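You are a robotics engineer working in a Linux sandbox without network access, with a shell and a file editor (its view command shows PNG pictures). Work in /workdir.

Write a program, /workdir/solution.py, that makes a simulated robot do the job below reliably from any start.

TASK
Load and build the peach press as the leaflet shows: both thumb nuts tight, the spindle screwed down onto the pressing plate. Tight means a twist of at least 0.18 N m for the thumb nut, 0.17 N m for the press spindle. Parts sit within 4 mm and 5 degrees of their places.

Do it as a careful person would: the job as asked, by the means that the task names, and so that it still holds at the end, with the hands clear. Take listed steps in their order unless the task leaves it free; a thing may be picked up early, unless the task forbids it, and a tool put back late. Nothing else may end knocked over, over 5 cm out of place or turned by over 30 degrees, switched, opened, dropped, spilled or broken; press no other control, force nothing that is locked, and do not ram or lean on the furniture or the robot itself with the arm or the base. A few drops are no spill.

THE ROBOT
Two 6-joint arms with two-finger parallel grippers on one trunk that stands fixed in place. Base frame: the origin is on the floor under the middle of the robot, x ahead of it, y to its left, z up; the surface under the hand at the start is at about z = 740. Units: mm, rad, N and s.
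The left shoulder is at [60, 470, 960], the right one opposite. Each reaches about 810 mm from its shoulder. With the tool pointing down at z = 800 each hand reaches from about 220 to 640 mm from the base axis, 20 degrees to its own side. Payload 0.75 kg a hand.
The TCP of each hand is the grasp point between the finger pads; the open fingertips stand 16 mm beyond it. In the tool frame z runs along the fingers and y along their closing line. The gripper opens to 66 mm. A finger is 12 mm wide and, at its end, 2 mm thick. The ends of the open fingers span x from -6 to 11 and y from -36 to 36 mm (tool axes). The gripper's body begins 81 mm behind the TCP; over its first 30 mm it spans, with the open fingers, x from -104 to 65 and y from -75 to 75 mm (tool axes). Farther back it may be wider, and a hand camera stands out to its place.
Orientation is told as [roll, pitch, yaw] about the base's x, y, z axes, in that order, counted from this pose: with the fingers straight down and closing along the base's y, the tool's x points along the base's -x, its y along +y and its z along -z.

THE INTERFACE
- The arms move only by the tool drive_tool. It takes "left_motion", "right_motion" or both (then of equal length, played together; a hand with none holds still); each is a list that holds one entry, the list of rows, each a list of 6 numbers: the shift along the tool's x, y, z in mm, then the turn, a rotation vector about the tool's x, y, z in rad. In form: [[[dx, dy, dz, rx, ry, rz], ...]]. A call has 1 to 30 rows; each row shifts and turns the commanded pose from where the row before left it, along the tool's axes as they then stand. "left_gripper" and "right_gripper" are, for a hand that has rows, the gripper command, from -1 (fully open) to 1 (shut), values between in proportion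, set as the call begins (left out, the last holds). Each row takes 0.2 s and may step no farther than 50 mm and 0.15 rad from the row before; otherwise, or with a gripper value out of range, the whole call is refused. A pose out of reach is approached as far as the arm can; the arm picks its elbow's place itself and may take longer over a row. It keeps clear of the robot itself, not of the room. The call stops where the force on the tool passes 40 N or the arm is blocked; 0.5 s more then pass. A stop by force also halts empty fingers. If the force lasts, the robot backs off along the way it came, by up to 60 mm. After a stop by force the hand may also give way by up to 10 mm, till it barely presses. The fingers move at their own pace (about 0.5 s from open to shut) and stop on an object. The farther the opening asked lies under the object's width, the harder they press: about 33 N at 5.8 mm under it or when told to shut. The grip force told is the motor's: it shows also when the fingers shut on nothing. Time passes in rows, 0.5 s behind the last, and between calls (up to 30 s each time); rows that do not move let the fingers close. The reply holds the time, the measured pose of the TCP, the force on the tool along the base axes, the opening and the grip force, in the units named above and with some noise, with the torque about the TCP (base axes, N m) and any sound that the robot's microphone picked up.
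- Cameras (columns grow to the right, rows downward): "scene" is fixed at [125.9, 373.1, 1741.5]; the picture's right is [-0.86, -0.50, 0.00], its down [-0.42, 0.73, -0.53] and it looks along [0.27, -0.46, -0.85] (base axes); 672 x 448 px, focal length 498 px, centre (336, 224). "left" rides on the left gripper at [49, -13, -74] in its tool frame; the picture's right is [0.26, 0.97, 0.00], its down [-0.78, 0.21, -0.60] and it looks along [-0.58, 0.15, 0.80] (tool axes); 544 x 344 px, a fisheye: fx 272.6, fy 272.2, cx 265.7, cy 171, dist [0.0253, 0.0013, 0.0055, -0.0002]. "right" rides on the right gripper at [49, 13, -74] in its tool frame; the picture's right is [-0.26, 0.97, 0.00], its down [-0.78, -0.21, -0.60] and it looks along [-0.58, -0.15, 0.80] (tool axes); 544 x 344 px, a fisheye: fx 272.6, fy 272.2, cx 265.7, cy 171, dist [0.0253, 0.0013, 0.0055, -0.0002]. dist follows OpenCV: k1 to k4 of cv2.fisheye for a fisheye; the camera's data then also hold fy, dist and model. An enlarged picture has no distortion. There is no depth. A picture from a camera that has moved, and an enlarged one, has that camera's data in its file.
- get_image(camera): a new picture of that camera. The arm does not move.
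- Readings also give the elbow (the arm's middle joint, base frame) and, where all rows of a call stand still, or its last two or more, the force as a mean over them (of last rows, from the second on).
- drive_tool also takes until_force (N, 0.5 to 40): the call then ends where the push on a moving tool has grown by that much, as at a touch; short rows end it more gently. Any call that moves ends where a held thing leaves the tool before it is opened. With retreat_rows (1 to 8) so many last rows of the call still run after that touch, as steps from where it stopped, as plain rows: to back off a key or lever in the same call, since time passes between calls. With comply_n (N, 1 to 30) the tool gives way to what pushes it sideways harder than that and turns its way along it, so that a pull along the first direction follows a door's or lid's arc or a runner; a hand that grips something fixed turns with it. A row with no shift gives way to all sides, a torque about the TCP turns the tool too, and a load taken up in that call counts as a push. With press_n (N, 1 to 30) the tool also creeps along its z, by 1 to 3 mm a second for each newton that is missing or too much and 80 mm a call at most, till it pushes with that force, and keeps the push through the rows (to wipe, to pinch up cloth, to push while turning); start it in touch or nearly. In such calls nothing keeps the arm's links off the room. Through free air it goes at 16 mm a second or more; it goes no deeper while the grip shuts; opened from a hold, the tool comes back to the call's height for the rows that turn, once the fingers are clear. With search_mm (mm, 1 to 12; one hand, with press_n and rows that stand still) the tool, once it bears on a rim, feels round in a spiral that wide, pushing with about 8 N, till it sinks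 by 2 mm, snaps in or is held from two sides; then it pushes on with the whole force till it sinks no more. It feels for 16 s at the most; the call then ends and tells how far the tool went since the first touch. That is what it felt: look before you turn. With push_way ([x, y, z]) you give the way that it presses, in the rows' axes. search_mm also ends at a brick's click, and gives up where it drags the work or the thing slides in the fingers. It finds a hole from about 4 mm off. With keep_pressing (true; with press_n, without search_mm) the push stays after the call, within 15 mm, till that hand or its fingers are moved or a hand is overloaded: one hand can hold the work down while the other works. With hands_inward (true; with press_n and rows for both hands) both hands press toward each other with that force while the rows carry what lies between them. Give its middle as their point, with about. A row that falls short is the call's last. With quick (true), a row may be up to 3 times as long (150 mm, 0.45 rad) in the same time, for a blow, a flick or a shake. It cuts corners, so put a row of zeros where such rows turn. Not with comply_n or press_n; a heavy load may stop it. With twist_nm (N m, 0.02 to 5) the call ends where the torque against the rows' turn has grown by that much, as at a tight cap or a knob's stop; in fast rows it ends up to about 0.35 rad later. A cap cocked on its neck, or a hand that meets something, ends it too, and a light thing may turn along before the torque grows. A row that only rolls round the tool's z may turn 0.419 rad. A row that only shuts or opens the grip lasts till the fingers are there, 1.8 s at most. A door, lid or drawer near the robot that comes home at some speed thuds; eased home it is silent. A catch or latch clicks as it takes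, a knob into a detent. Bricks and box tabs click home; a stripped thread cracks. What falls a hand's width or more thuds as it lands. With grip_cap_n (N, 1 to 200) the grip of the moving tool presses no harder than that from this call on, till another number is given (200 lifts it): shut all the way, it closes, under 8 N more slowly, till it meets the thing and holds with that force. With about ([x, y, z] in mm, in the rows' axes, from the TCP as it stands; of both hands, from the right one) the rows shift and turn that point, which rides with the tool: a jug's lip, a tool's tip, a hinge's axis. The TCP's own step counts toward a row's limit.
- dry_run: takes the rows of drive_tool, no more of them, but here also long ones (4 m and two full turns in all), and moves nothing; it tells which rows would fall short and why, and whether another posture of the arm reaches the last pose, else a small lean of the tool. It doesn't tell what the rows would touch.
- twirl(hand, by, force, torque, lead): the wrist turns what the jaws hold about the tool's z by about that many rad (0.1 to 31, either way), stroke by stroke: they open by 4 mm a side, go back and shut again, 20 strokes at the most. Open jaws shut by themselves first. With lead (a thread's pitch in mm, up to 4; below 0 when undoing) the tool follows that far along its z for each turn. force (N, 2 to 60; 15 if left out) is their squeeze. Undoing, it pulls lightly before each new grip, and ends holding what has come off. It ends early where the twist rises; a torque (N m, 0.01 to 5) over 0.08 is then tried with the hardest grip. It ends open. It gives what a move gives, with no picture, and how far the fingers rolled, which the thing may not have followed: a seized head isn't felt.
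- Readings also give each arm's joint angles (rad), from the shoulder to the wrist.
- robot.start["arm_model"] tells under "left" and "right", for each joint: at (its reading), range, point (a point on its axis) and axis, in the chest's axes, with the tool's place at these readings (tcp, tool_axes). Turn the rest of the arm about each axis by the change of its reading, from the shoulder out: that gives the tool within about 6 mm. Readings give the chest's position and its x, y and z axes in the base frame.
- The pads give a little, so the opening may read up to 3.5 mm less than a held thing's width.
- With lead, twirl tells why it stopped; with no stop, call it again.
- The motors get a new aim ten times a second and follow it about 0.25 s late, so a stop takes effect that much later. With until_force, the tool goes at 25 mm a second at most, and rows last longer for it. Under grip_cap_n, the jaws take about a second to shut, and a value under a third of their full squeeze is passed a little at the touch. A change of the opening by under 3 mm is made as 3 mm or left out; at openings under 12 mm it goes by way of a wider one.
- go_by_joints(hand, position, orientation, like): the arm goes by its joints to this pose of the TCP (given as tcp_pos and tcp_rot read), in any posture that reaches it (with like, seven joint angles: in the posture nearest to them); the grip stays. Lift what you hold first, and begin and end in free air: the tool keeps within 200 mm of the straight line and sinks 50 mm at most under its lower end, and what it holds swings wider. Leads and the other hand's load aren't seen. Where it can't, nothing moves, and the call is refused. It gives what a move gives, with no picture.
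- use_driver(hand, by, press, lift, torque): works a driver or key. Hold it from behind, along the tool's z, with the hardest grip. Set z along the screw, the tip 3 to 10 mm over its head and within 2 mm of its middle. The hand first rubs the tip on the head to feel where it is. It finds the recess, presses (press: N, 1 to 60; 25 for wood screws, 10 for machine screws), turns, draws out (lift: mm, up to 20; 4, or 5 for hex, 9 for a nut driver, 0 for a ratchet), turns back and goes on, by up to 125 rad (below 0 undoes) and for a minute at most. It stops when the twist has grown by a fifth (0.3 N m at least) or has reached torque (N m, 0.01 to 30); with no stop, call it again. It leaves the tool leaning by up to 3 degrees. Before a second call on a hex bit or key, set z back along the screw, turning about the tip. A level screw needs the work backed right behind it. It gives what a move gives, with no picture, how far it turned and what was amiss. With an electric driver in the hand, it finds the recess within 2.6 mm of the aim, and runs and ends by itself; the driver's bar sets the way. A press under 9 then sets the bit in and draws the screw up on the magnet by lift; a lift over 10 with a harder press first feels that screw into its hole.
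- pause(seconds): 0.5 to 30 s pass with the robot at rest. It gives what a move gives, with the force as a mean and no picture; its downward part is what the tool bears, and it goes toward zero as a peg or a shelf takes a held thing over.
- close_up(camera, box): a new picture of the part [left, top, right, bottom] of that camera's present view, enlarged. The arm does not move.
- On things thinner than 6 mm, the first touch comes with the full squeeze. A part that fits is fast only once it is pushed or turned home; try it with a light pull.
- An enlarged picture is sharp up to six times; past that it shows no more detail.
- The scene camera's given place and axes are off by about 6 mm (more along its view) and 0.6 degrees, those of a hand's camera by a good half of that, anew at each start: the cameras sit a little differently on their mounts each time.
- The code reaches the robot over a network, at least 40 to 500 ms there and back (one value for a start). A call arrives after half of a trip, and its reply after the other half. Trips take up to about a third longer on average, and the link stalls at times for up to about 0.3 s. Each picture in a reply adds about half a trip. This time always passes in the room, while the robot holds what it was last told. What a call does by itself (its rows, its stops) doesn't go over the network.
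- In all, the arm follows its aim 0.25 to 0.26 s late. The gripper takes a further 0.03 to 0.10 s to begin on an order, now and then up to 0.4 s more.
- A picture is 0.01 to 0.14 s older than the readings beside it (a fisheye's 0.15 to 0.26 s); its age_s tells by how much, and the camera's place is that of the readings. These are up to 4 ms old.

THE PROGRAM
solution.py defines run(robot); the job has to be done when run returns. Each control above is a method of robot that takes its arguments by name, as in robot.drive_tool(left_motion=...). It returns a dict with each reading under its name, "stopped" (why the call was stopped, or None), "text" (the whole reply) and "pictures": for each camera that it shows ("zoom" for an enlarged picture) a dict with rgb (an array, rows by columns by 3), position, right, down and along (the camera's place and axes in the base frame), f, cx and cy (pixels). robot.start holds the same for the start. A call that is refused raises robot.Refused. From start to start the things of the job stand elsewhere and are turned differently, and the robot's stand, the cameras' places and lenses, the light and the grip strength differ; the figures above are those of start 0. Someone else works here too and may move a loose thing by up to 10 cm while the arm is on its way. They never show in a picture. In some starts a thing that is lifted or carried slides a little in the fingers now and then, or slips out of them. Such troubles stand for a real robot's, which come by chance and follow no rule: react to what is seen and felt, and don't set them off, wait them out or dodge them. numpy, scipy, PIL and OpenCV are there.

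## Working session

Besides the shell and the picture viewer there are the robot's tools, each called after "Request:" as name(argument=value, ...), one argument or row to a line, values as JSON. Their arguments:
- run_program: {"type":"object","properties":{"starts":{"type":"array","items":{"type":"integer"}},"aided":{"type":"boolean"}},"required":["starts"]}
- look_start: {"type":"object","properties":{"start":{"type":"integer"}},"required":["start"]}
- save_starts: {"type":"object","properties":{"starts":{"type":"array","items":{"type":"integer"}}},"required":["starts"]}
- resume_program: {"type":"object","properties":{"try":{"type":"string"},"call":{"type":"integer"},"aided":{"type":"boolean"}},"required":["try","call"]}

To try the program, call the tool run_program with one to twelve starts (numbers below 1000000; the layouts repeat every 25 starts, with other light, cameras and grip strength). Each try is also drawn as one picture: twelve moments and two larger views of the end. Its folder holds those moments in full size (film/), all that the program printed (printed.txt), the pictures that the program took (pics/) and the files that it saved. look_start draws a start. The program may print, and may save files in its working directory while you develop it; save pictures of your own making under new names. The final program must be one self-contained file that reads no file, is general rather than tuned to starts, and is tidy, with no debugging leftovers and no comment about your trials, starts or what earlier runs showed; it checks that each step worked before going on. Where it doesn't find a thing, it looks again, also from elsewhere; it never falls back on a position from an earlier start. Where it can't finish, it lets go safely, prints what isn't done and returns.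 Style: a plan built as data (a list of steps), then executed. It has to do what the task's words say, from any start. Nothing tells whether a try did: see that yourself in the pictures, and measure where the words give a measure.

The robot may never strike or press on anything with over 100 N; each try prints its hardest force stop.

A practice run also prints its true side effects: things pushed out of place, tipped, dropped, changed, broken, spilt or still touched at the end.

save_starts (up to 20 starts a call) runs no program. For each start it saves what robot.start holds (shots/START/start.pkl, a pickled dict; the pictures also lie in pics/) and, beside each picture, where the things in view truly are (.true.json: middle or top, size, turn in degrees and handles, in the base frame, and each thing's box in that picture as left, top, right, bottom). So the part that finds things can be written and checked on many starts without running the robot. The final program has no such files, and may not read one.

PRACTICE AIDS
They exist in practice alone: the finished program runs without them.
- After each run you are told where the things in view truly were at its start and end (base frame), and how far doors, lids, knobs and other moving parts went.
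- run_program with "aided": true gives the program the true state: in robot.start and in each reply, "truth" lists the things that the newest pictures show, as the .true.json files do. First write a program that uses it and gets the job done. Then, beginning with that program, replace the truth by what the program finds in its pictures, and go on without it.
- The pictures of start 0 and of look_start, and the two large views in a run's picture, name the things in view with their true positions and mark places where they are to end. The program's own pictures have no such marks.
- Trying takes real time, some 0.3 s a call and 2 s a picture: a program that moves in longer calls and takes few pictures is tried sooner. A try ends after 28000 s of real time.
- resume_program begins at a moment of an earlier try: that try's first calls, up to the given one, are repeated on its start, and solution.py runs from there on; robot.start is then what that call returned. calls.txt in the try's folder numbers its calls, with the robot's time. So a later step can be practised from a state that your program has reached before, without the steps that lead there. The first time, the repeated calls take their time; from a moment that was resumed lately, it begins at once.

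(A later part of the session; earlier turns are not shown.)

View /workdir/tmp/m.png

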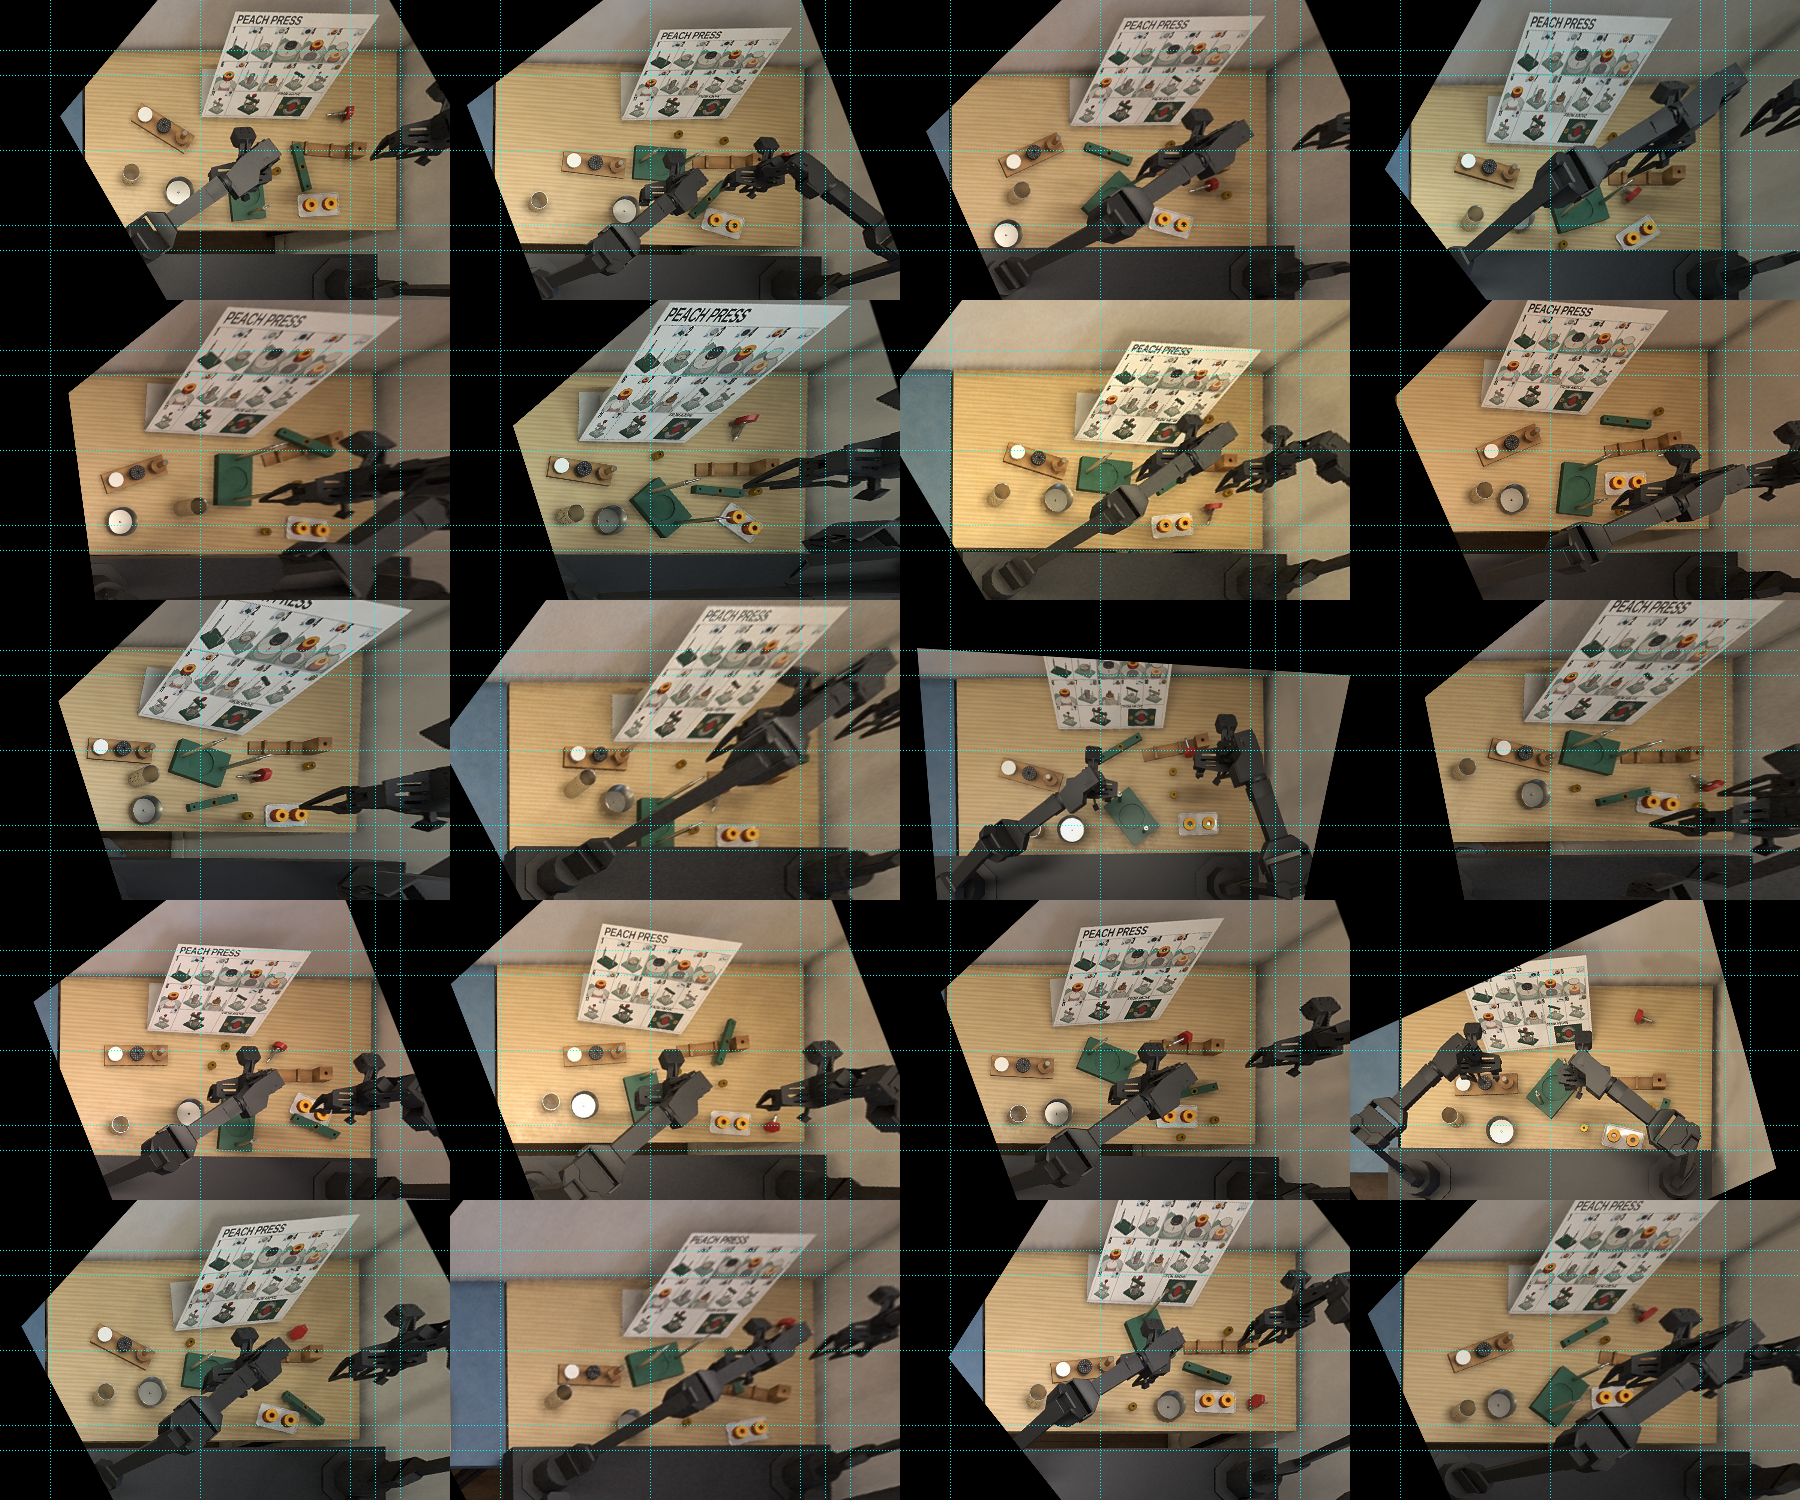

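```bash
cd /workdir && cut -c1-110 runs/008_start5/printed.txt | head -36; python3 - <<'E'
import pickle,numpy as np
s=pickle.load(open('shots/0/start.pkl','rb'))
print(s['text'][:1500]); print({k:v for k,v in s['pictures']['right'].items() if k!='rgb'}); print(s.keys())
E
```

```text
go 2.3 [-2.6 -1.1  3.8] [-0.08 -0.58  0.19  0.03  0.68  0.14] [-8.3, -0.8, -0.4] [-0.07, 0.2, 0.01]
pause 3.4 [-2.  -1.   3.3] [-0.09 -0.43  0.05  0.03  0.67  0.13] [-8.5, -0.9, 0.9] [-0.09, 0.19, 0.0]
pause 4.7 [-1.7 -1.   3.4] [-0.09 -0.46  0.07  0.02  0.56  0.25] [-7.3, -1.0, 0.3] [-0.11, 0.19, 0.04]
pause 5.9 [-1.3 -1.1  3.5] [-0.11 -0.4  -0.05  0.02  0.62  0.23] [-6.8, -0.2, 0.3] [-0.09, 0.16, 0.02]
pause 7.1 [-1.1 -1.1  3.5] [-0.11 -0.36 -0.11  0.02  0.64  0.22] [-6.7, -1.7, 1.5] [-0.05, 0.16, 0.0]
pause 8.3 [-0.9 -1.1  3.5] [-0.16 -0.37 -0.1   0.13  0.57  0.14] [-5.9, -0.2, -0.6] [-0.07, 0.16, -0.02]
pause 12.0 [-0.4 -1.   3.4] [-0.16 -0.27 -0.25  0.13  0.62  0.14] [-4.8, -0.9, 2.1] [-0.07, 0.11, 0.0]
pause 15.7 [-0.1 -1.   3.2] [-0.17 -0.2  -0.32  0.13  0.62  0.13] [-4.1, -0.1, 1.4] [-0.08, 0.06, 0.04]
pause 19.4 [ 0.1 -1.1  3.1] [-0.19 -0.16 -0.36  0.13  0.63 -0.  ] [-4.0, -0.8, -0.1] [-0.03, 0.0, 0.0]
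pause 23.1 [ 0.3 -1.2  3. ] [-0.2  -0.12 -0.41  0.13  0.63  0.1 ] [-4.1, -0.3, 0.3] [-0.04, -0.02, -0.01]
pause 26.8 [ 0.5 -1.3  2.8] [-0.22 -0.07 -0.44  0.13  0.62  0.08] [-3.4, 0.2, 1.0] [-0.04, -0.01, -0.05]
pause 30.4 [ 0.5 -1.4  2.6] [-0.23 -0.06 -0.42  0.13  0.59  0.07] [-1.7, 0.4, 1.4] [-0.01, -0.02, 0.0]
pause 34.2 [ 0.4 -1.3  2.2] [-0.22 -0.05 -0.36  0.13  0.51  0.08] [-2.2, -0.1, 1.0] [-0.02, 0.0, 0.0]
zero 35.9 [ 0.4 -1.4  2.1] [-0.23 -0.05 -0.34  0.13  0.5   0.07] [-2.0, 0.7, -0.6] [-0.02, 0.06, -0.01]
zero 37.6 [ 0.4 -1.4  2. ] [-0.23 -0.04 -0.33  0.13  0.48  0.07] [-1.6, 0.5, 0.9] [-0.04, 0.01, -0.02]
zero 39.3 [ 0.4 -1.4  1.9] [-0.23  0.   -0.39  0.14  0.55  0.06] [-1.9, -1.0, 0.3] [-0.02, -0.02, 0.03]
zero 41.0 [ 0.4 -1.4  1.8] [-0.23  0.01 -0.38  0.14  0.53  0.06] [-0.8, -1.2, 0.4] [0.02, -0.01, 0.0]
zero 42.7 [ 0.4 -1.4  1.7] [-0.23  0.01 -0.37  0.14  0.51  0.06] [-0.4, -0.9, 1.1] [-0.02, -0.02, 0.0]
zero 44.4 [ 0.6 -1.5  1.5] [-0.25  0.06 -0.4   0.14  0.5   0.05] [-1.8, 0.4, 0.5] [-0.03, 0.0, -0.02]
zero 46.0 [ 0.6 -1.5  1.4] [-0.25  0.07 -0.39  0.14  0.49  0.05] [-1.5, -1.1, 0.9] [0.0, 0.0, -0.01]
zero 47.8 [ 0.6 -1.5  1.3] [-0.25  0.07 -0.38  0.14  0.47  0.05] [-1.6, 0.1, 0.0] [-0.02, -0.03, -0.04]
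zero 49.5 [ 0.6 -1.5  1.2] [-0.25  0.08 -0.38  0.14  0.46  0.05] [-1.7, 0.0, 0.9] [-0.01, 0.0, 0.0]
zero 51.1 [ 0.6 -1.5  1.1] [-0.25  0.09 -0.37  0.14  0.44  0.05] [-0.6, -0.1, 0.4] [0.0, 0.0, -0.04]
tiny 52.0 [ 0.6  -1.5   1.05] [-0.25  0.09 -0.36  0.14  0.43  0.05] [-1.1, -0.1, 1.0] [-0.02, 0.03, 0.0]
tiny 52.9 [ 0.6 -1.5  1. ] [-0.25  0.09 -0.36  0.14  0.42  0.05] [-1.5, 0.2, 0.9] [-0.03, -0.01, -0.04]
tiny 53.9 [ 0.6  -1.5   0.95] [-0.25  0.1  -0.35  0.14  0.42  0.05] [-1.7, 0.3, -0.8] [-0.03, 0.0, -0.01]
tiny 54.7 [ 0.6 -1.5  1. ] [-0.23  0.17 -0.49  0.09  0.6   0.08] [0.1, 0.3, 0.2] [0.02, 0.0, -0.03]
tiny 55.7 [ 0.7  -1.6   0.75] [-0.24  0.2  -0.49  0.09  0.57  0.07] [-1.9, -0.1, 0.5] [0.01, -0.02, 0.0]
tiny 56.6 [ 0.6 -1.6  0.8] [-0.24  0.18 -0.46  0.09  0.56  0.07] [-1.3, -1.4, 0.5] [0.0, 0.01, -0.02]
tiny 57.5 [ 0.6  -1.6   0.65] [-0.24  0.19 -0.45  0.09  0.54  0.07] [-1.8, 0.4, 0.7] [-0.04, -0.03, -0.04]
tiny 58.4 [ 0.6 -1.6  0.7] [-0.24  0.19 -0.45  0.09  0.55  0.07] [-0.5, -0.6, 0.8] [-0.01, 0.01, -0.01]
tiny 59.3 [ 0.6  -1.6   0.55] [-0.24  0.2  -0.44  0.09  0.52  0.07] [-0.8, -1.1, 0.9] [0.01, -0.01, 0.01]
tiny 60.2 [ 0.6 -1.6  0.6] [-0.24  0.19 -0.44  0.09  0.53  0.07] [-0.3, -0.1, 1.6] [-0.03, -0.01, 0.0]
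t: 0.0
left_tcp_pos: [353.3, 25.2, 1007.5]
left_tcp_rot: [0.014, 0.007, -0.002]
left_ft_force: [0.7, 1.5, -1.6]
left_ft_torque: [0.0, -0.04, 0.03]
left_opening: 66.0
left_grasp_force: 0.0
left_joint angles: [0.988, 0.716, 0.0, 0.654, 0.0, 1.787, 0.984]
left_elbow: [192.9, 268.0, 1147.0]
right_tcp_pos: [424.0, -369.3, 1080.6]
right_tcp_rot: [-0.003, 0.01, 0.002]
right_ft_force: [0.3, -0.4, 0.3]
right_ft_torque: [0.0, 0.0, -0.01]
right_opening: 66.0
right_grasp_force: 0.1
right_joint angles: [0.271, 0.072, 0.0, 1.414, 0.0, 1.667, 0.269]
right_elbow: [138.1, -447.9, 1254.9]
chest position: [0.1, -0.1, 960.1]
chest axes: [[1.0, 0.0, 0.0], [0.0, 1.0, 0.0], [0.0, 0.0, 1.0]]
{'position': array([ 376. , -355.4, 1155.6]), 'right': array([ 0.2544,  0.9671, -0.0056]), 'down': array([ 0.7825, -0.2024,  0.5888]), 'along': array([ 0.5684, -0.1542, -0.8082]), 'f': 272.6, 'cx': 265.7, 'cy': 171.0, 'fy': 272.2, 'dist': array([ 0.0253,  0.0013,  0.0055, -0.0002]), 'model': 'fisheye', 'age_s': 0.204}
dict_keys(['stopped', 'text', 't', 'left_tcp_pos', 'left_tcp_rot', 'left_ft_force', 'left_ft_torque', 'left_opening', 'left_grasp_force', 'left_joint angles', 'left_elbow', 'right_tcp_pos', 'right_tcp_rot', 'right_ft_force', 'right_ft_torque', 'right_opening', 'right_grasp_force', 'right_joint angles', 'right_elbow', 'chest position', 'chest axes', 'pictures', 'arm_model'])
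```

```bash
mkdir -p /workdir/src && cd /workdir/src && cat > a_geometry.py <<'E'
"""Builds the peach press with two arms, guided by the hand cameras.

Units are mm, rad and N. A pose is a 4x4 matrix; most functions also take stacks of them.
"""
from dataclasses import dataclass, field
from functools import cached_property

import cv2
import numpy as np
from scipy.optimize import least_squares
from scipy.spatial.transform import Rotation

TABLE = 740.0
DEG = np.pi / 180


class Trouble(Exception):
    """A step did not go as planned."""


# ---------------------------------------------------------------- poses

def shift(x=0.0, y=0.0, z=0.0):
    offset = np.stack(np.broadcast_arrays(x, y, z), -1)
    pose = np.tile(np.eye(4), offset.shape[:-1] + (1, 1))
    pose[..., :3, 3] = offset
    return pose


def turn(axis, angle):
    i, j = {'x': (1, 2), 'y': (2, 0), 'z': (0, 1)}[axis]
    pose = np.tile(np.eye(4), np.shape(angle) + (1, 1))
    pose[..., i, i] = pose[..., j, j] = np.cos(angle)
    pose[..., j, i] = np.sin(angle)
    pose[..., i, j] = -np.sin(angle)
    return pose


def pose_of(step):
    """The pose for a shift and a rotation vector, six numbers."""
    step = np.asarray(step, float)
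    pose = shift(step[..., 0], step[..., 1], step[..., 2])
    pose[..., :3, :3] = Rotation.from_rotvec(step[..., 3:]).as_matrix()
    return pose


def step_of(pose):
    return np.concatenate([pose[..., :3, 3], Rotation.from_matrix(pose[..., :3, :3]).as_rotvec()], -1)


def invert(pose):
    return np.linalg.inv(pose)


def carry(pose, points):
    """Points (n, 3) given in a frame, expressed in the frame's parent."""
    return points @ np.swapaxes(pose[..., :3, :3], -1, -2) + pose[..., None, :3, 3]


def length(vectors):
    return np.linalg.norm(vectors, axis=-1)


def unit(vectors):
    return vectors / np.maximum(length(vectors), 1e-9)[..., None]


def heading(vector):
    return np.arctan2(vector[..., 1], vector[..., 0])


def wrap(angle, period=2 * np.pi):
    return (angle + period / 2) % period - period / 2


def lean(pose):
    """The angle between a frame's z and the vertical."""
    return np.arccos(np.clip(pose[..., 2, 2], -1, 1))


def grid(*axes):
    """Every combination of the values, one flat array for each axis."""
    return [values.ravel() for values in np.meshgrid(*axes, indexing='ij')]


def between(start, end, count):
    """Poses on the straight way from start (left out) to end."""
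    steps = np.linspace(0, 1, count + 1)[1:, None] * step_of(invert(start) @ end)
    return start @ pose_of(steps)


DOWN = turn('y', np.pi)


def pointing(azimuth, tilt, spin=0.0):
    """Fingers tilted out of the vertical toward an azimuth, then rolled about themselves."""
    return turn('z', azimuth) @ turn('y', -tilt) @ DOWN @ turn('z', spin)


# ---------------------------------------------------------------- kinematics

SHOULDERS = {'left': np.array([60.0, 470.0, 960.0]), 'right': np.array([60.0, -470.0, 960.0])}
ELBOW_OFFSET, UPPER_ARM, FOREARM, HAND = 60.0, 300.0, 300.0, 199.75
# The ranges in use keep off the joints' stops, the stretched elbow and the straight wrist.
JOINT_LOW = np.array([-2.0, -1.2, 0.45, -2.9, 0.2, -2.95])
JOINT_HIGH = np.array([2.0, 1.19, 2.9, 2.9, 2.12, 2.95])


def arm_frames(shoulder, joints):
    """The poses of elbow and tool."""
    q = np.moveaxis(joints, -1, 0)
    elbow = (shift(*shoulder) @ turn('z', q[0]) @ turn('y', q[1])
             @ shift(ELBOW_OFFSET, 0, UPPER_ARM) @ turn('y', q[2]))
    tool = elbow @ shift(z=FOREARM) @ turn('z', q[3]) @ turn('y', q[4]) @ turn('z', q[5]) @ shift(z=HAND)
    return elbow, tool


def arm_joints(shoulder, tool):
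    """The joint angles for a tool pose, elbow up; the arm is stretched toward what is too far."""
    wrist = tool[..., :3, 3] - HAND * tool[..., :3, 2] - shoulder
    upper, crank = np.hypot(ELBOW_OFFSET, UPPER_ARM), np.arctan2(ELBOW_OFFSET, UPPER_ARM)
    bend = np.arccos(np.clip((length(wrist) ** 2 - upper ** 2 - FOREARM ** 2) / (2 * upper * FOREARM), -1, 1))
    slope = (np.arctan2(length(wrist[..., :2]), wrist[..., 2])
             - np.arctan2(FOREARM * np.sin(bend), upper + FOREARM * np.cos(bend)))
    rest = np.swapaxes(turn('z', heading(wrist)) @ turn('y', slope + bend), -1, -2) @ tool
    return np.stack([heading(wrist), slope - crank, bend + crank, heading(rest[..., :3, 2]), lean(rest),
                     np.arctan2(rest[..., 2, 1], -rest[..., 2, 0])], -1)


def joint_margin(joints):
    """How far the nearest joint is from the end of its range; below zero it is beyond."""
    return np.minimum(joints - JOINT_LOW, JOINT_HIGH - joints).min(-1)

E
cat > d_arm.py <<'E'

# ---------------------------------------------------------------- the arms

OPEN = 66.0
FRICTION_BAND = np.array([0.2, 1.0, 0.5, 0.25, 0.3, 0.3]) * DEG
SAG = np.array([0.0, 0.8, 0.3, 0.0, 0.0, 0.0]) * DEG


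def camera_pose(picture):
    pose = shift(*picture['position'])
    axes = np.array([picture['right'], picture['down'], picture['along']], float).T
    pose[:3, :3] = Rotation.from_matrix(axes).as_matrix()
    return pose


class Arm:
    """One arm with its gripper and camera. Joints are as read, poses are the calibrated ones."""

    def __init__(self, robot, side):
        self.robot, self.side, self.shoulder = robot, side, SHOULDERS[side]
        self.lens = robot.start['pictures'][side]
        self.offsets = np.zeros(6)
        self.read(robot.start)
        self.given_mount = invert(self.tool()) @ camera_pose(self.lens)
        self.mount = self.given_mount
        self.aim = self.joints
        self.aim_known = False
        # How far the aim has to run ahead to move each joint down (row 0) or up (row 1).
        self.lead = np.array([-FRICTION_BAND, FRICTION_BAND]) - SAG

    def read(self, reply):
        tool = shift(*reply[self.side + '_tcp_pos'])
        tool[:3, :3] = Rotation.from_euler('xyz', reply[self.side + '_tcp_rot']).as_matrix()
        self.joints = arm_joints(self.shoulder, tool @ DOWN)
        self.opening = reply[self.side + '_opening']
        self.force = np.array(reply[self.side + '_ft_force'])
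        self.torque = np.array(reply[self.side + '_ft_torque'])
        return reply

    def frames(self, joints):
        return arm_frames(self.shoulder, joints + self.offsets)

    def tool(self, joints=None):
        return self.frames(self.joints if joints is None else joints)[1]

    def solve(self, tool):
        return arm_joints(self.shoulder, tool) - self.offsets

    def take_aim(self):
        """Makes the commanded pose known again. The hand has to be in free air."""
        self.aim = self.joints + self.lead.mean(0)
        tool = arm_frames(self.shoulder, self.aim)[1]
        angles = Rotation.from_matrix((tool @ DOWN)[:3, :3]).as_euler('xyz')
        self.read(self.robot.go_by_joints(hand=self.side, position=tool[:3, 3].tolist(),
                                          orientation=angles.tolist()))
        self.aim_known = True

    def drive(self, aims, **options):
        """Commands one row for each set of joint angles; tells whether all of them ran."""
        for first in range(0, len(aims), 30):
            batch = np.vstack([self.aim, aims[first:first + 30]])
            tools = arm_frames(self.shoulder, batch)[1]
            rows = np.round(step_of(invert(tools[:-1]) @ tools[1:]), 7).tolist()
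            reply = self.read(self.robot.drive_tool(**{self.side + '_motion': [rows]}, **options))
            self.aim = batch[-1]
            if reply['stopped'] or any('out of reach' in key for key in reply):
                self.aim, self.aim_known = self.joints, False
                return False
        return True

    def follow(self, path, pace=30.0, **options):
        """Runs through joint angles at about `pace` mm a row, leading each joint by its friction."""
        path = np.vstack([self.joints, path])
        moving = np.clip(np.diff(path, axis=0) / (0.05 * DEG), -1, 1)
        aims = np.vstack([self.aim, path[1:] + self.lead.mean(0) + moving * np.diff(self.lead, axis=0) / 2])
        tools = arm_frames(self.shoulder, aims)[1]
        steps = step_of(invert(tools[:-1]) @ tools[1:])
        spent = np.cumsum(np.r_[0, np.maximum(length(steps[:, :3]), 300 * length(steps[:, 3:])) + 1e-6])
        marks = np.linspace(0, spent[-1], int(spent[-1] / pace) + 2)[1:]
        rows = np.stack([np.interp(marks, spent, column) for column in aims.T], -1)
        if not self.drive(np.vstack([rows, rows[-1]]), **options):
            return False
        sliding = (np.abs(moving[-1]) == 1) & (np.abs(path[-1] - path[len(path) * 2 // 3 - 1]) > FRICTION_BAND)
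        change = self.aim - self.joints - np.where(moving[-1] > 0, self.lead[1], self.lead[0])
        self.lead += np.where(sliding, np.clip(change, -FRICTION_BAND, FRICTION_BAND), 0)
        return True

    def straight(self, goal, pace=15.0, **options):
        """Moves the tool along a straight line."""
        step = step_of(invert(self.tool()) @ goal)
        count = int(max(length(step[:3]), 200 * length(step[3:])) / 10) + 1
        return self.follow(self.solve(between(self.tool(), goal, count)), pace, **options)

    def settle(self, goal, held=np.eye(4), across=0.5, upright=1.0, angle=0.7 * DEG, tries=12):
        """Brings a frame that rides with the tool to the goal by short pulses against the friction."""
        scale = np.array([across, across, upright, angle, angle, angle])

        def miss(joints):
            now = self.tool(joints) @ held
            return np.concatenate([goal[:3, 3] - now[..., :3, 3], step_of(goal @ invert(now))[..., 3:]], -1) / scale

        for _ in range(tries):
            error = miss(self.joints)
            if max(length(error[:2]), abs(error[2]), length(error[3:])) < 1:
                return True
            slope = (error - miss(self.joints + 1e-4 * np.eye(6))).T / 1e-4
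            wanted = np.linalg.solve(slope.T @ slope + np.eye(6) / (0.7 * DEG) ** 2, slope.T @ error)
            wanted += np.linalg.solve(slope.T @ slope + np.eye(6) / (0.7 * DEG) ** 2, slope.T @ (error - slope @ wanted))
            pulsed = np.abs(wanted) * length(slope.T) > 0.3
            before, way, index = self.joints, (wanted > 0).astype(int), np.arange(6)
            peak = before + np.where(pulsed, wanted + self.lead[way, index], self.lead.mean(0))
            if not self.drive(np.array([peak, peak, before + wanted * pulsed + self.lead.mean(0)])):
                return False
            stuck = (self.joints - before) / wanted < 0.25
            learnt = peak - self.joints + np.sign(wanted) * stuck * 0.15 * FRICTION_BAND
            self.lead[way, index] += pulsed * 0.8 * (learnt - self.lead[way, index])
            band = np.clip(np.diff(self.lead, axis=0)[0] / 2, 0.4 * FRICTION_BAND, 2.2 * FRICTION_BAND)
            self.lead = self.lead.mean(0) + np.array([-band, band])
        return False

E
cd /workdir && cat > exp/e9.py <<'E'
def run(robot):
    np.set_printoptions(precision=2,suppress=True,linewidth=200)
    n=[0];orig=robot.drive_tool
    a=Arm(robot,'right');d0=a.drive
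    def drive(*x,**k): n[0]+=1;return d0(*x,**k)
    a.drive=drive
    l=Arm(robot,'left');l.take_aim();l.follow(np.linspace(l.joints,l.solve(shift(350,450,1080)@pointing(0,0)),20)[1:])
    a.take_aim();rng=np.random.default_rng(0)
    for k in range(12):
        tilt=rng.choice([0,20,40])*DEG;az=rng.uniform(0,.5);r=rng.uniform(330,560)+190*np.sin(tilt)*.6
        G=shift(60+r*np.cos(az),-470+r*np.sin(az),900)@pointing(az+rng.uniform(-.4,.4),tilt,rng.choice([0,0,1.5,-1.5]))
        if joint_margin(a.solve(G))<0: print('skip');continue
        a.follow(np.linspace(a.joints,a.solve(shift(z=80)@G),20)[1:])
        for z in(20,8,4,0):
            g=shift(z=z)@G
            if z==20 or k%2:a.straight(g)
            e0=a.tool()[:3,3]-g[:3,3];n[0]=0;ok=a.settle(g)
            print(k,round(r),round(tilt/DEG),z,'first',e0,'n',n[0],ok,a.tool()[:3,3]-g[:3,3])
        print('   lead',a.lead[0]/DEG,a.lead[1]/DEG)
        a.straight(shift(z=80)@G)
E
cat src/a_geometry.py src/d_arm.py exp/e9.py > solution.py
```

```text
(no output)
```

Request:
run_program(
  starts=[9],
  aided=true,
)

```text
start 9: the program ran to its end; ended at 362 s after 251 calls; force stops 0; side effects: none; picture: runs/011_start9/film.png
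truly, at the start (base frame, mm): press base middle [314.0, -12.0, 811.0], turned -1.0 degrees; juice pan middle [405.0, 147.0, 753.0], turned 8.0 degrees; drain plate middle [580.0, 222.0, 764.0], turned -93.0 degrees; press sleeve middle [454.0, 312.0, 773.0], turned -27.0 degrees; peach ring middle [272.0, -304.0, 752.0], turned -90.0 degrees; divider plate middle [584.0, 307.0, 762.0], turned -93.0 degrees; peach ring middle [272.0, -380.0, 752.0], turned -90.0 degrees; pressing plate middle [575.0, 137.0, 779.0], turned -93.0 degrees; cross bar middle [582.0, -521.0, 748.0], turned -93.0 degrees; thumb nut middle [554.0, -114.0, 748.0], turned -108.0 degrees; thumb nut middle [290.0, -161.0, 748.0], turned -47.0 degrees; press spindle middle [405.0, -243.0, 756.0], turned -124.0 degrees; spindle rest middle [507.0, -360.0, 760.0], turned -90.0 degrees; fruit dish middle [272.0, -342.0, 744.0], turned -90.0 degrees; plate board middle [580.0, 222.0, 750.0], turned -93.0 degrees; leaflet middle [746.0, -60.0, 873.0], turned -90.0 degrees
truly, at the end (base frame, mm): press base middle [314.0, -12.0, 811.0], turned -1.0 degrees; juice pan middle [405.0, 147.0, 753.0], turned 8.0 degrees; drain plate middle [580.0, 222.0, 764.0], turned -93.0 degrees; press sleeve middle [454.0, 312.0, 773.0], turned -27.0 degrees; peach ring middle [272.0, -304.0, 752.0], turned -90.0 degrees; divider plate middle [584.0, 307.0, 762.0], turned -93.0 degrees; peach ring middle [272.0, -380.0, 752.0], turned -90.0 degrees; pressing plate middle [575.0, 137.0, 779.0], turned -93.0 degrees; cross bar middle [582.0, -521.0, 748.0], turned -93.0 degrees; thumb nut middle [554.0, -114.0, 748.0], turned -108.0 degrees; thumb nut middle [290.0, -161.0, 748.0], turned -47.0 degrees; press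 spindle middle [405.0, -243.0, 756.0], turned -124.0 degrees; spindle rest middle [507.0, -360.0, 760.0], turned -90.0 degrees; leaflet middle [746.0, -60.0, 873.0], turned -90.0 degrees; fruit dish middle [272.0, -342.0, 744.0], turned -90.0 degrees
1 -2.54 -1.07 -0.18  0.31 -1.01] [ 0.07 -0.09 -0.31  0.22  0.67 -0.12]
4 399 0 20 first [-0.5   0.21 -3.8 ] n 2 True [0.3  0.21 0.2 ]
4 399 0 8 first [ 0.3   0.21 12.2 ] n 3 True [ 0.1  -0.49  0.8 ]
4 399 0 4 first [ 0.1  -0.49  4.8 ] n 4 True [-0.2   0.21  0.2 ]
4 399 0 0 first [-0.2   0.21  4.2 ] n 1 True [-0.2  -0.29 -0.7 ]
   lead [-0.19 -2.13 -0.94 -0.13 -0.12 -0.24] [ 0.08  0.17 -0.22  0.07  0.31  0.48]
5 523 20 20 first [ 1.48 -0.29  1.1 ] n 3 True [ 0.08 -0.19  0.6 ]
5 523 20 8 first [0.48 0.41 1.  ] n 2 True [-0.22  0.11  0.5 ]
5 523 20 4 first [1.48 1.21 0.5 ] n 6 True [ 0.18 -0.19  0.8 ]
5 523 20 0 first [-0.42  0.01 -1.6 ] n 6 True [ 0.18 -0.39  0.4 ]
   lead [-0.21 -2.44 -1.07 -0.04  0.06 -0.78] [ 0.04 -0.2  -0.27  0.4   0.45  0.46]
6 559 0 20 first [  0.    -0.55 -14.5 ] n 6 True [ 0.4  -0.15 -0.1 ]
6 559 0 8 first [ 0.4  -0.15 11.9 ] n 12 False [-0.5   0.05 -0.5 ]
6 559 0 4 first [-0.5   0.05  3.5 ] n 12 False [ 0.6   0.25 -0.  ]
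6 559 0 0 first [0.6  0.25 4.  ] n 12 False [-0.5   0.35  1.4 ]
   lead [-0.19 -2.47 -2.11 -0.17  0.62 -0.72] [ 0.09  0.55 -1.14  0.11  0.92  0.43]
7 527 20 20 first [ 0.61  0.9  -5.9 ] n 6 True [-0.09  0.3   0.2 ]
7 527 20 8 first [ 0.11  0.4  -0.6 ] n 0 True [ 0.11  0.4  -0.6 ]
7 527 20 4 first [ 0.61 -0.3  -0.3 ] n 9 True [-0.39  0.2  -0.3 ]
7 527 20 0 first [-0.19  0.6  -1.1 ] n 3 True [ 0.21  0.3  -0.  ]
   lead [-0.18 -2.25 -1.39 -0.25  0.08 -0.6 ] [ 0.13  0.16 -0.54 -0.05  0.37  0.45]
8 524 40 20 first [ 0.63 -0.8  -3.3 ] n 5 True [-0.47  0.1  -0.2 ]
8 524 40 8 first [-0.47  0.1  11.8 ] n 4 True [ 0.03  0.2  -0.  ]
8 524 40 4 first [0.03 0.2  4.  ] n 12 False [ 0.13 -0.1   0.6 ]
8 524 40 0 first [ 0.13 -0.1   4.6 ] n 12 False [0.13 0.5  0.2 ]
   lead [-0.22 -2.18 -1.08  0.31 -0.18 -0.86] [ 0.18  0.12 -0.51  0.87  0.25  0.46]
9 584 20 20 first [2.27 0.12 1.6 ] n 3 True [ 0.17 -0.28 -0.9 ]
9 584 20 8 first [1.67 0.62 2.  ] n 11 True [-0.33  0.12 -0.2 ]
9 584 20 4 first [-0.43  0.12 -1.4 ] n 2 True [ 0.07 -0.18 -1.  ]
9 584 20 0 first [-0.43  0.42 -0.6 ] n 9 True [-0.03 -0.48 -0.2 ]
   lead [-0.16 -2.5  -1.35 -0.33  0.14 -0.67] [ 0.14  0.12 -0.55  0.18  0.38  0.59]
10 540 40 20 first [ 0.51  0.38 -6.  ] n 5 True [-0.19  0.18 -0.1 ]
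10 540 40 8 first [-0.19  0.18 11.9 ] n 12 False [-0.19 -0.02 -0.2 ]
10 540 40 4 first [-0.19 -0.02  3.8 ] n 12 False [1.41 0.28 1.  ]
10 540 40 0 first [1.41 0.28 5.  ] n 3 True [0.21 0.18 0.8 ]
   lead [-0.25 -2.15 -1.14  0.4   0.08 -1.07] [ 0.07  0.28 -0.71  0.62  0.32  0.25]
skip
```

```bash
cd /workdir
python3 - <<'E'
s=open('/workdir/exp/e9.py').read()
s=s.replace("def drive(*x,**k): n[0]+=1;return d0(*x,**k)","""rec=[];goal=[None]
    def drive(*x,**k):
        n[0]+=1;q=a.joints;r=d0(*x,**k);rec.append((goal[0],q,x[0],a.joints,a.lead.copy(),a.force,a.torque));return r""")
s=s.replace("            if z==20 or k%2:a.straight(g)\n","            goal[0]=None\n            if z==20 or k%2:a.straight(g)\n            goal[0]=a.solve(g)\n")
s=s.replace("print(k,round(r)","0 and print(k,round(r)").replace("print('   lead'","goal[0]=None;0 and print('   lead'")
s+="    import pickle;pickle.dump(rec,open('rec.pkl','wb'))\n"
open('/workdir/exp/e9.py','w').write(s)
E
cat src/a_geometry.py src/d_arm.py exp/e9.py > solution.py
```

```text
(no output)
```

Request:
run_program(
  starts=[9],
  aided=true,
)

```text
start 9: the program ran to its end; ended at 339 s after 233 calls; force stops 0; side effects: none; picture: runs/012_start9/film.png
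truly, at the start (base frame, mm): press base middle [314.0, -12.0, 811.0], turned -1.0 degrees; juice pan middle [405.0, 147.0, 753.0], turned 8.0 degrees; drain plate middle [580.0, 222.0, 764.0], turned -93.0 degrees; press sleeve middle [454.0, 312.0, 773.0], turned -27.0 degrees; peach ring middle [272.0, -304.0, 752.0], turned -90.0 degrees; divider plate middle [584.0, 307.0, 762.0], turned -93.0 degrees; peach ring middle [272.0, -380.0, 752.0], turned -90.0 degrees; pressing plate middle [575.0, 137.0, 779.0], turned -93.0 degrees; cross bar middle [582.0, -521.0, 748.0], turned -93.0 degrees; thumb nut middle [554.0, -114.0, 748.0], turned -108.0 degrees; thumb nut middle [290.0, -161.0, 748.0], turned -47.0 degrees; press spindle middle [405.0, -243.0, 756.0], turned -124.0 degrees; spindle rest middle [507.0, -360.0, 760.0], turned -90.0 degrees; fruit dish middle [272.0, -342.0, 744.0], turned -90.0 degrees; plate board middle [580.0, 222.0, 750.0], turned -93.0 degrees; leaflet middle [746.0, -60.0, 873.0], turned -90.0 degrees
truly, at the end (base frame, mm): press base middle [314.0, -12.0, 811.0], turned -1.0 degrees; juice pan middle [405.0, 147.0, 753.0], turned 8.0 degrees; drain plate middle [580.0, 222.0, 764.0], turned -93.0 degrees; press sleeve middle [454.0, 312.0, 773.0], turned -27.0 degrees; peach ring middle [272.0, -304.0, 752.0], turned -90.0 degrees; divider plate middle [584.0, 307.0, 762.0], turned -93.0 degrees; peach ring middle [272.0, -380.0, 752.0], turned -90.0 degrees; pressing plate middle [575.0, 137.0, 779.0], turned -93.0 degrees; cross bar middle [582.0, -521.0, 748.0], turned -93.0 degrees; thumb nut middle [554.0, -114.0, 748.0], turned -108.0 degrees; thumb nut middle [290.0, -161.0, 748.0], turned -47.0 degrees; press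 spindle middle [405.0, -243.0, 756.0], turned -124.0 degrees; spindle rest middle [507.0, -360.0, 760.0], turned -90.0 degrees; leaflet middle [746.0, -60.0, 873.0], turned -90.0 degrees; fruit dish middle [272.0, -342.0, 744.0], turned -90.0 degrees
skip
skip
```

```bash
cd /workdir && python3 - <<'E'
import pickle,numpy as np
np.set_printoptions(precision=2,suppress=True,linewidth=220,floatmode='fixed',sign=' ')
R=pickle.load(open('runs/012_start9/rec.pkl','rb'));D=np.degrees
G=[];
for r in R:
    if r[0] is None: continue
    if G and G[-1][0][0] is r[0]: G[-1].append(r)
    else: G.append([r])
print([len(g) for g in G])
for g in [g for g in G if len(g)>=10][:3]:
    print('q',g[0][1])
    for goal,q,aims,q2,lead,F,T in g: print(' err',D(goal-q),'peak',D(aims[0]-q),'moved',D(q2-q))
E
```

```text
[3, 5, 4, 1, 3, 2, 1, 8, 7, 5, 12, 2, 4, 1, 2, 1, 5, 2, 7, 5, 11, 2, 2, 3, 7, 12, 12, 11, 6, 4, 4, 3, 3, 12, 12]
q [ 0.05  0.48  1.46 -0.13  0.86 -1.13]
 err [ 0.02 -0.01  0.06  0.10  0.40 -0.37] peak [ 0.13 -2.82  0.23  0.22  0.76 -0.49] moved [ 0.04 -0.04  0.05  0.35  0.51 -0.60]
 err [-0.02  0.04  0.01 -0.24 -0.11  0.24] peak [-0.25 -0.22 -0.59  0.03 -0.30 -0.49] moved [-0.08  0.02 -0.03  0.29  0.06 -0.69]
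 err [ 0.06  0.02  0.04 -0.53 -0.17  0.93] peak [-0.24 -0.20 -0.60 -0.30 -0.45  0.55] moved [-0.01  0.08 -0.09 -0.15  0.32 -0.12]
 err [ 0.07 -0.06  0.14 -0.38 -0.48  1.05] peak [-0.29 -1.52 -0.57  0.08 -0.96  0.87] moved [-0.00  0.06 -0.13  0.32 -0.60 -0.04]
 err [ 0.07 -0.12  0.27 -0.70  0.11  1.09] peak [-0.38 -2.88  0.36 -0.32  0.47  1.03] moved [-0.20 -0.24  0.42 -0.17 -0.07  0.53]
 err [ 0.27  0.12 -0.15 -0.53  0.18  0.56] peak [ 0.26 -0.20 -0.52 -0.33  0.58 -0.09] moved [ 0.08  0.04 -0.05 -0.00  0.40 -0.40]
 err [ 0.19  0.08 -0.10 -0.53 -0.22  0.96] peak [ 0.22 -0.15 -0.62 -0.39 -0.60  0.91] moved [ 0.04  0.22 -0.15 -0.11 -0.16  0.17]
 err [ 0.15 -0.13  0.05 -0.42 -0.06  0.79] peak [ 0.22 -2.78 -0.24  0.02 -0.10  0.98] moved [ 0.07 -0.03 -0.01  0.03 -0.11  0.26]
 err [ 0.08 -0.10  0.06 -0.45  0.05  0.53] peak [-0.02 -2.96  0.02 -0.43  0.32  0.02] moved [ 0.03 -0.01 -0.06 -0.46 -0.08  0.16]
 err [ 0.05 -0.09  0.12  0.01  0.13  0.36] peak [ 0.18 -3.14  0.24  0.44  0.53  0.02] moved [ 0.05 -0.28  0.11  0.32  0.31 -0.12]
 err [ 0.01  0.19  0.01 -0.31 -0.18  0.48] peak [-0.27 -0.14 -0.51 -0.11 -0.57  0.02] moved [-0.09  0.03 -0.02 -0.17 -0.20 -0.12]
 err [ 0.10  0.15  0.03 -0.14  0.02  0.61] peak [ 0.17  0.06  0.16  0.28 -0.06  0.98] moved [-0.03  0.42 -0.05  0.32  0.20  0.11]
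q [ 0.19  0.82  0.79 -0.00  1.54  1.11]
 err [-0.01 -0.42  1.52  0.02 -1.66  0.19] peak [-0.10  0.42  0.15  0.03 -0.77  0.00] moved [ 0.03  0.56 -0.30 -0.02 -0.08  0.03]
 err [-0.05 -0.98  1.82  0.05 -1.58  0.15] peak [-0.19 -3.30  0.73  0.26 -0.86  0.00] moved [-0.04 -0.10  0.68  0.18 -0.69 -0.05]
 err [-0.00 -0.88  1.14 -0.13 -0.89  0.20] peak [-0.17 -3.56  0.30 -0.22  0.14  0.00] moved [-0.04 -0.49  0.30 -0.31  0.16 -0.03]
 err [ 0.04 -0.40  0.84  0.18 -1.06  0.23] peak [ 0.29 -1.59  0.08  0.33 -0.60  0.00] moved [ 0.11 -0.03  0.26  0.10 -0.44 -0.18]
 err [-0.07 -0.37  0.58  0.08 -0.62  0.41] peak [-0.21 -3.19 -0.08  0.31 -0.32  0.74] moved [-0.04 -0.37  0.42  0.15 -0.36  0.23]
 err [-0.03 -0.00  0.16 -0.08 -0.26  0.18] peak [-0.20 -0.00 -0.69 -0.07 -0.12  0.03] moved [-0.04  0.10 -0.16 -0.03 -0.15 -0.04]
 err [ 0.02 -0.11  0.31 -0.05 -0.10  0.22] peak [ 0.02 -1.49 -0.30  0.07  0.61  0.03] moved [-0.00 -0.00 -0.26  0.00  0.52 -0.00]
 err [ 0.02 -0.10  0.58 -0.05 -0.63  0.22] peak [ 0.02  0.04  0.05  0.07 -0.21  0.03] moved [-0.01  0.55 -0.06 -0.02 -0.05 -0.01]
 err [ 0.03 -0.65  0.64 -0.03 -0.58  0.23] peak [ 0.21 -3.22  0.19  0.07  0.03  0.03] moved [ 0.06 -0.23  0.40 -0.00 -0.43 -0.17]
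 err [-0.03 -0.43  0.24 -0.03 -0.15  0.40] peak [-0.20 -3.27 -0.54  0.07  0.29  0.78] moved [-0.01 -0.17 -0.39  0.02  0.13  0.27]
 err [-0.02 -0.26  0.63 -0.05 -0.27  0.13] peak [-0.20 -3.12  0.10  0.07  0.27  0.04] moved [-0.05 -0.09  0.21  0.15  0.09 -0.11]
q [ 0.41  0.29  1.84 -0.36  0.35  0.48]
 err [ 0.17  1.26  0.83 -3.65 -1.69  4.32] peak [-0.08  1.17  0.09 -0.16 -1.04  1.16] moved [-0.00  1.34  0.10 -0.20 -0.79  0.44]
 err [ 0.17 -0.08  0.73 -3.46 -0.90  3.88] peak [-0.21 -1.32  0.23 -0.16 -0.55  1.01] moved [-0.21  0.00  0.29  0.08 -0.80  0.02]
 err [ 0.38 -0.08  0.43 -3.53 -0.10  3.87] peak [ 0.33 -2.53  0.13 -0.39  0.31  1.10] moved [ 0.06  0.01  0.12 -0.59  0.21  0.71]
 err [ 0.32 -0.09  0.31 -2.95 -0.32  3.16] peak [ 0.32 -2.71  0.05 -0.21 -0.14  0.02] moved [ 0.12 -0.28  0.28  0.04 -0.27 -0.34]
 err [ 0.20  0.19  0.03 -2.98 -0.05  3.50] peak [-0.14  0.01 -0.88 -0.06  0.14  0.79] moved [-0.01  0.14 -0.06  0.06  0.16  0.39]
 err [ 0.21  0.05  0.09 -3.04 -0.21  3.11] peak [-0.21 -0.08 -0.92 -0.46 -0.05 -0.01] moved [-0.08  0.09 -0.14 -0.64  0.03  0.40]
 err [ 0.29 -0.04  0.23 -2.41 -0.24  2.71] peak [ 0.26 -1.32 -0.16  0.11 -0.17 -0.01] moved [ 0.03  0.02 -0.07  1.48 -0.07 -1.60]
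 err [ 0.26 -0.07  0.30 -3.89 -0.17  4.31] peak [-0.27 -2.54 -0.01 -0.12  0.08  0.71] moved [-0.16 -0.11  0.10  0.06  0.06 -0.05]
 err [ 0.42  0.05  0.20 -3.95 -0.24  4.36] peak [ 0.06 -0.12 -0.85 -0.31 -0.18  1.01] moved [-0.05  0.17 -0.08  1.03 -0.14 -0.83]
 err [ 0.47 -0.13  0.28 -4.98 -0.09  5.19] peak [-0.16 -2.57 -0.43 -1.32  0.11  1.47] moved [-0.06 -0.03 -0.05 -0.79  0.02  1.00]
 err [ 0.53 -0.10  0.33 -4.19 -0.11  4.19] peak [ 0.34 -2.74 -0.03 -0.95  0.11  0.28] moved [ 0.15 -0.21  0.08 -0.85  0.03  0.37]
 err [ 0.37  0.11  0.24 -3.35 -0.14  3.82] peak [ 0.22 -0.16 -0.08 -0.06  0.11  0.91] moved [-0.00 -0.02  0.21  0.82 -0.02 -0.67]
```

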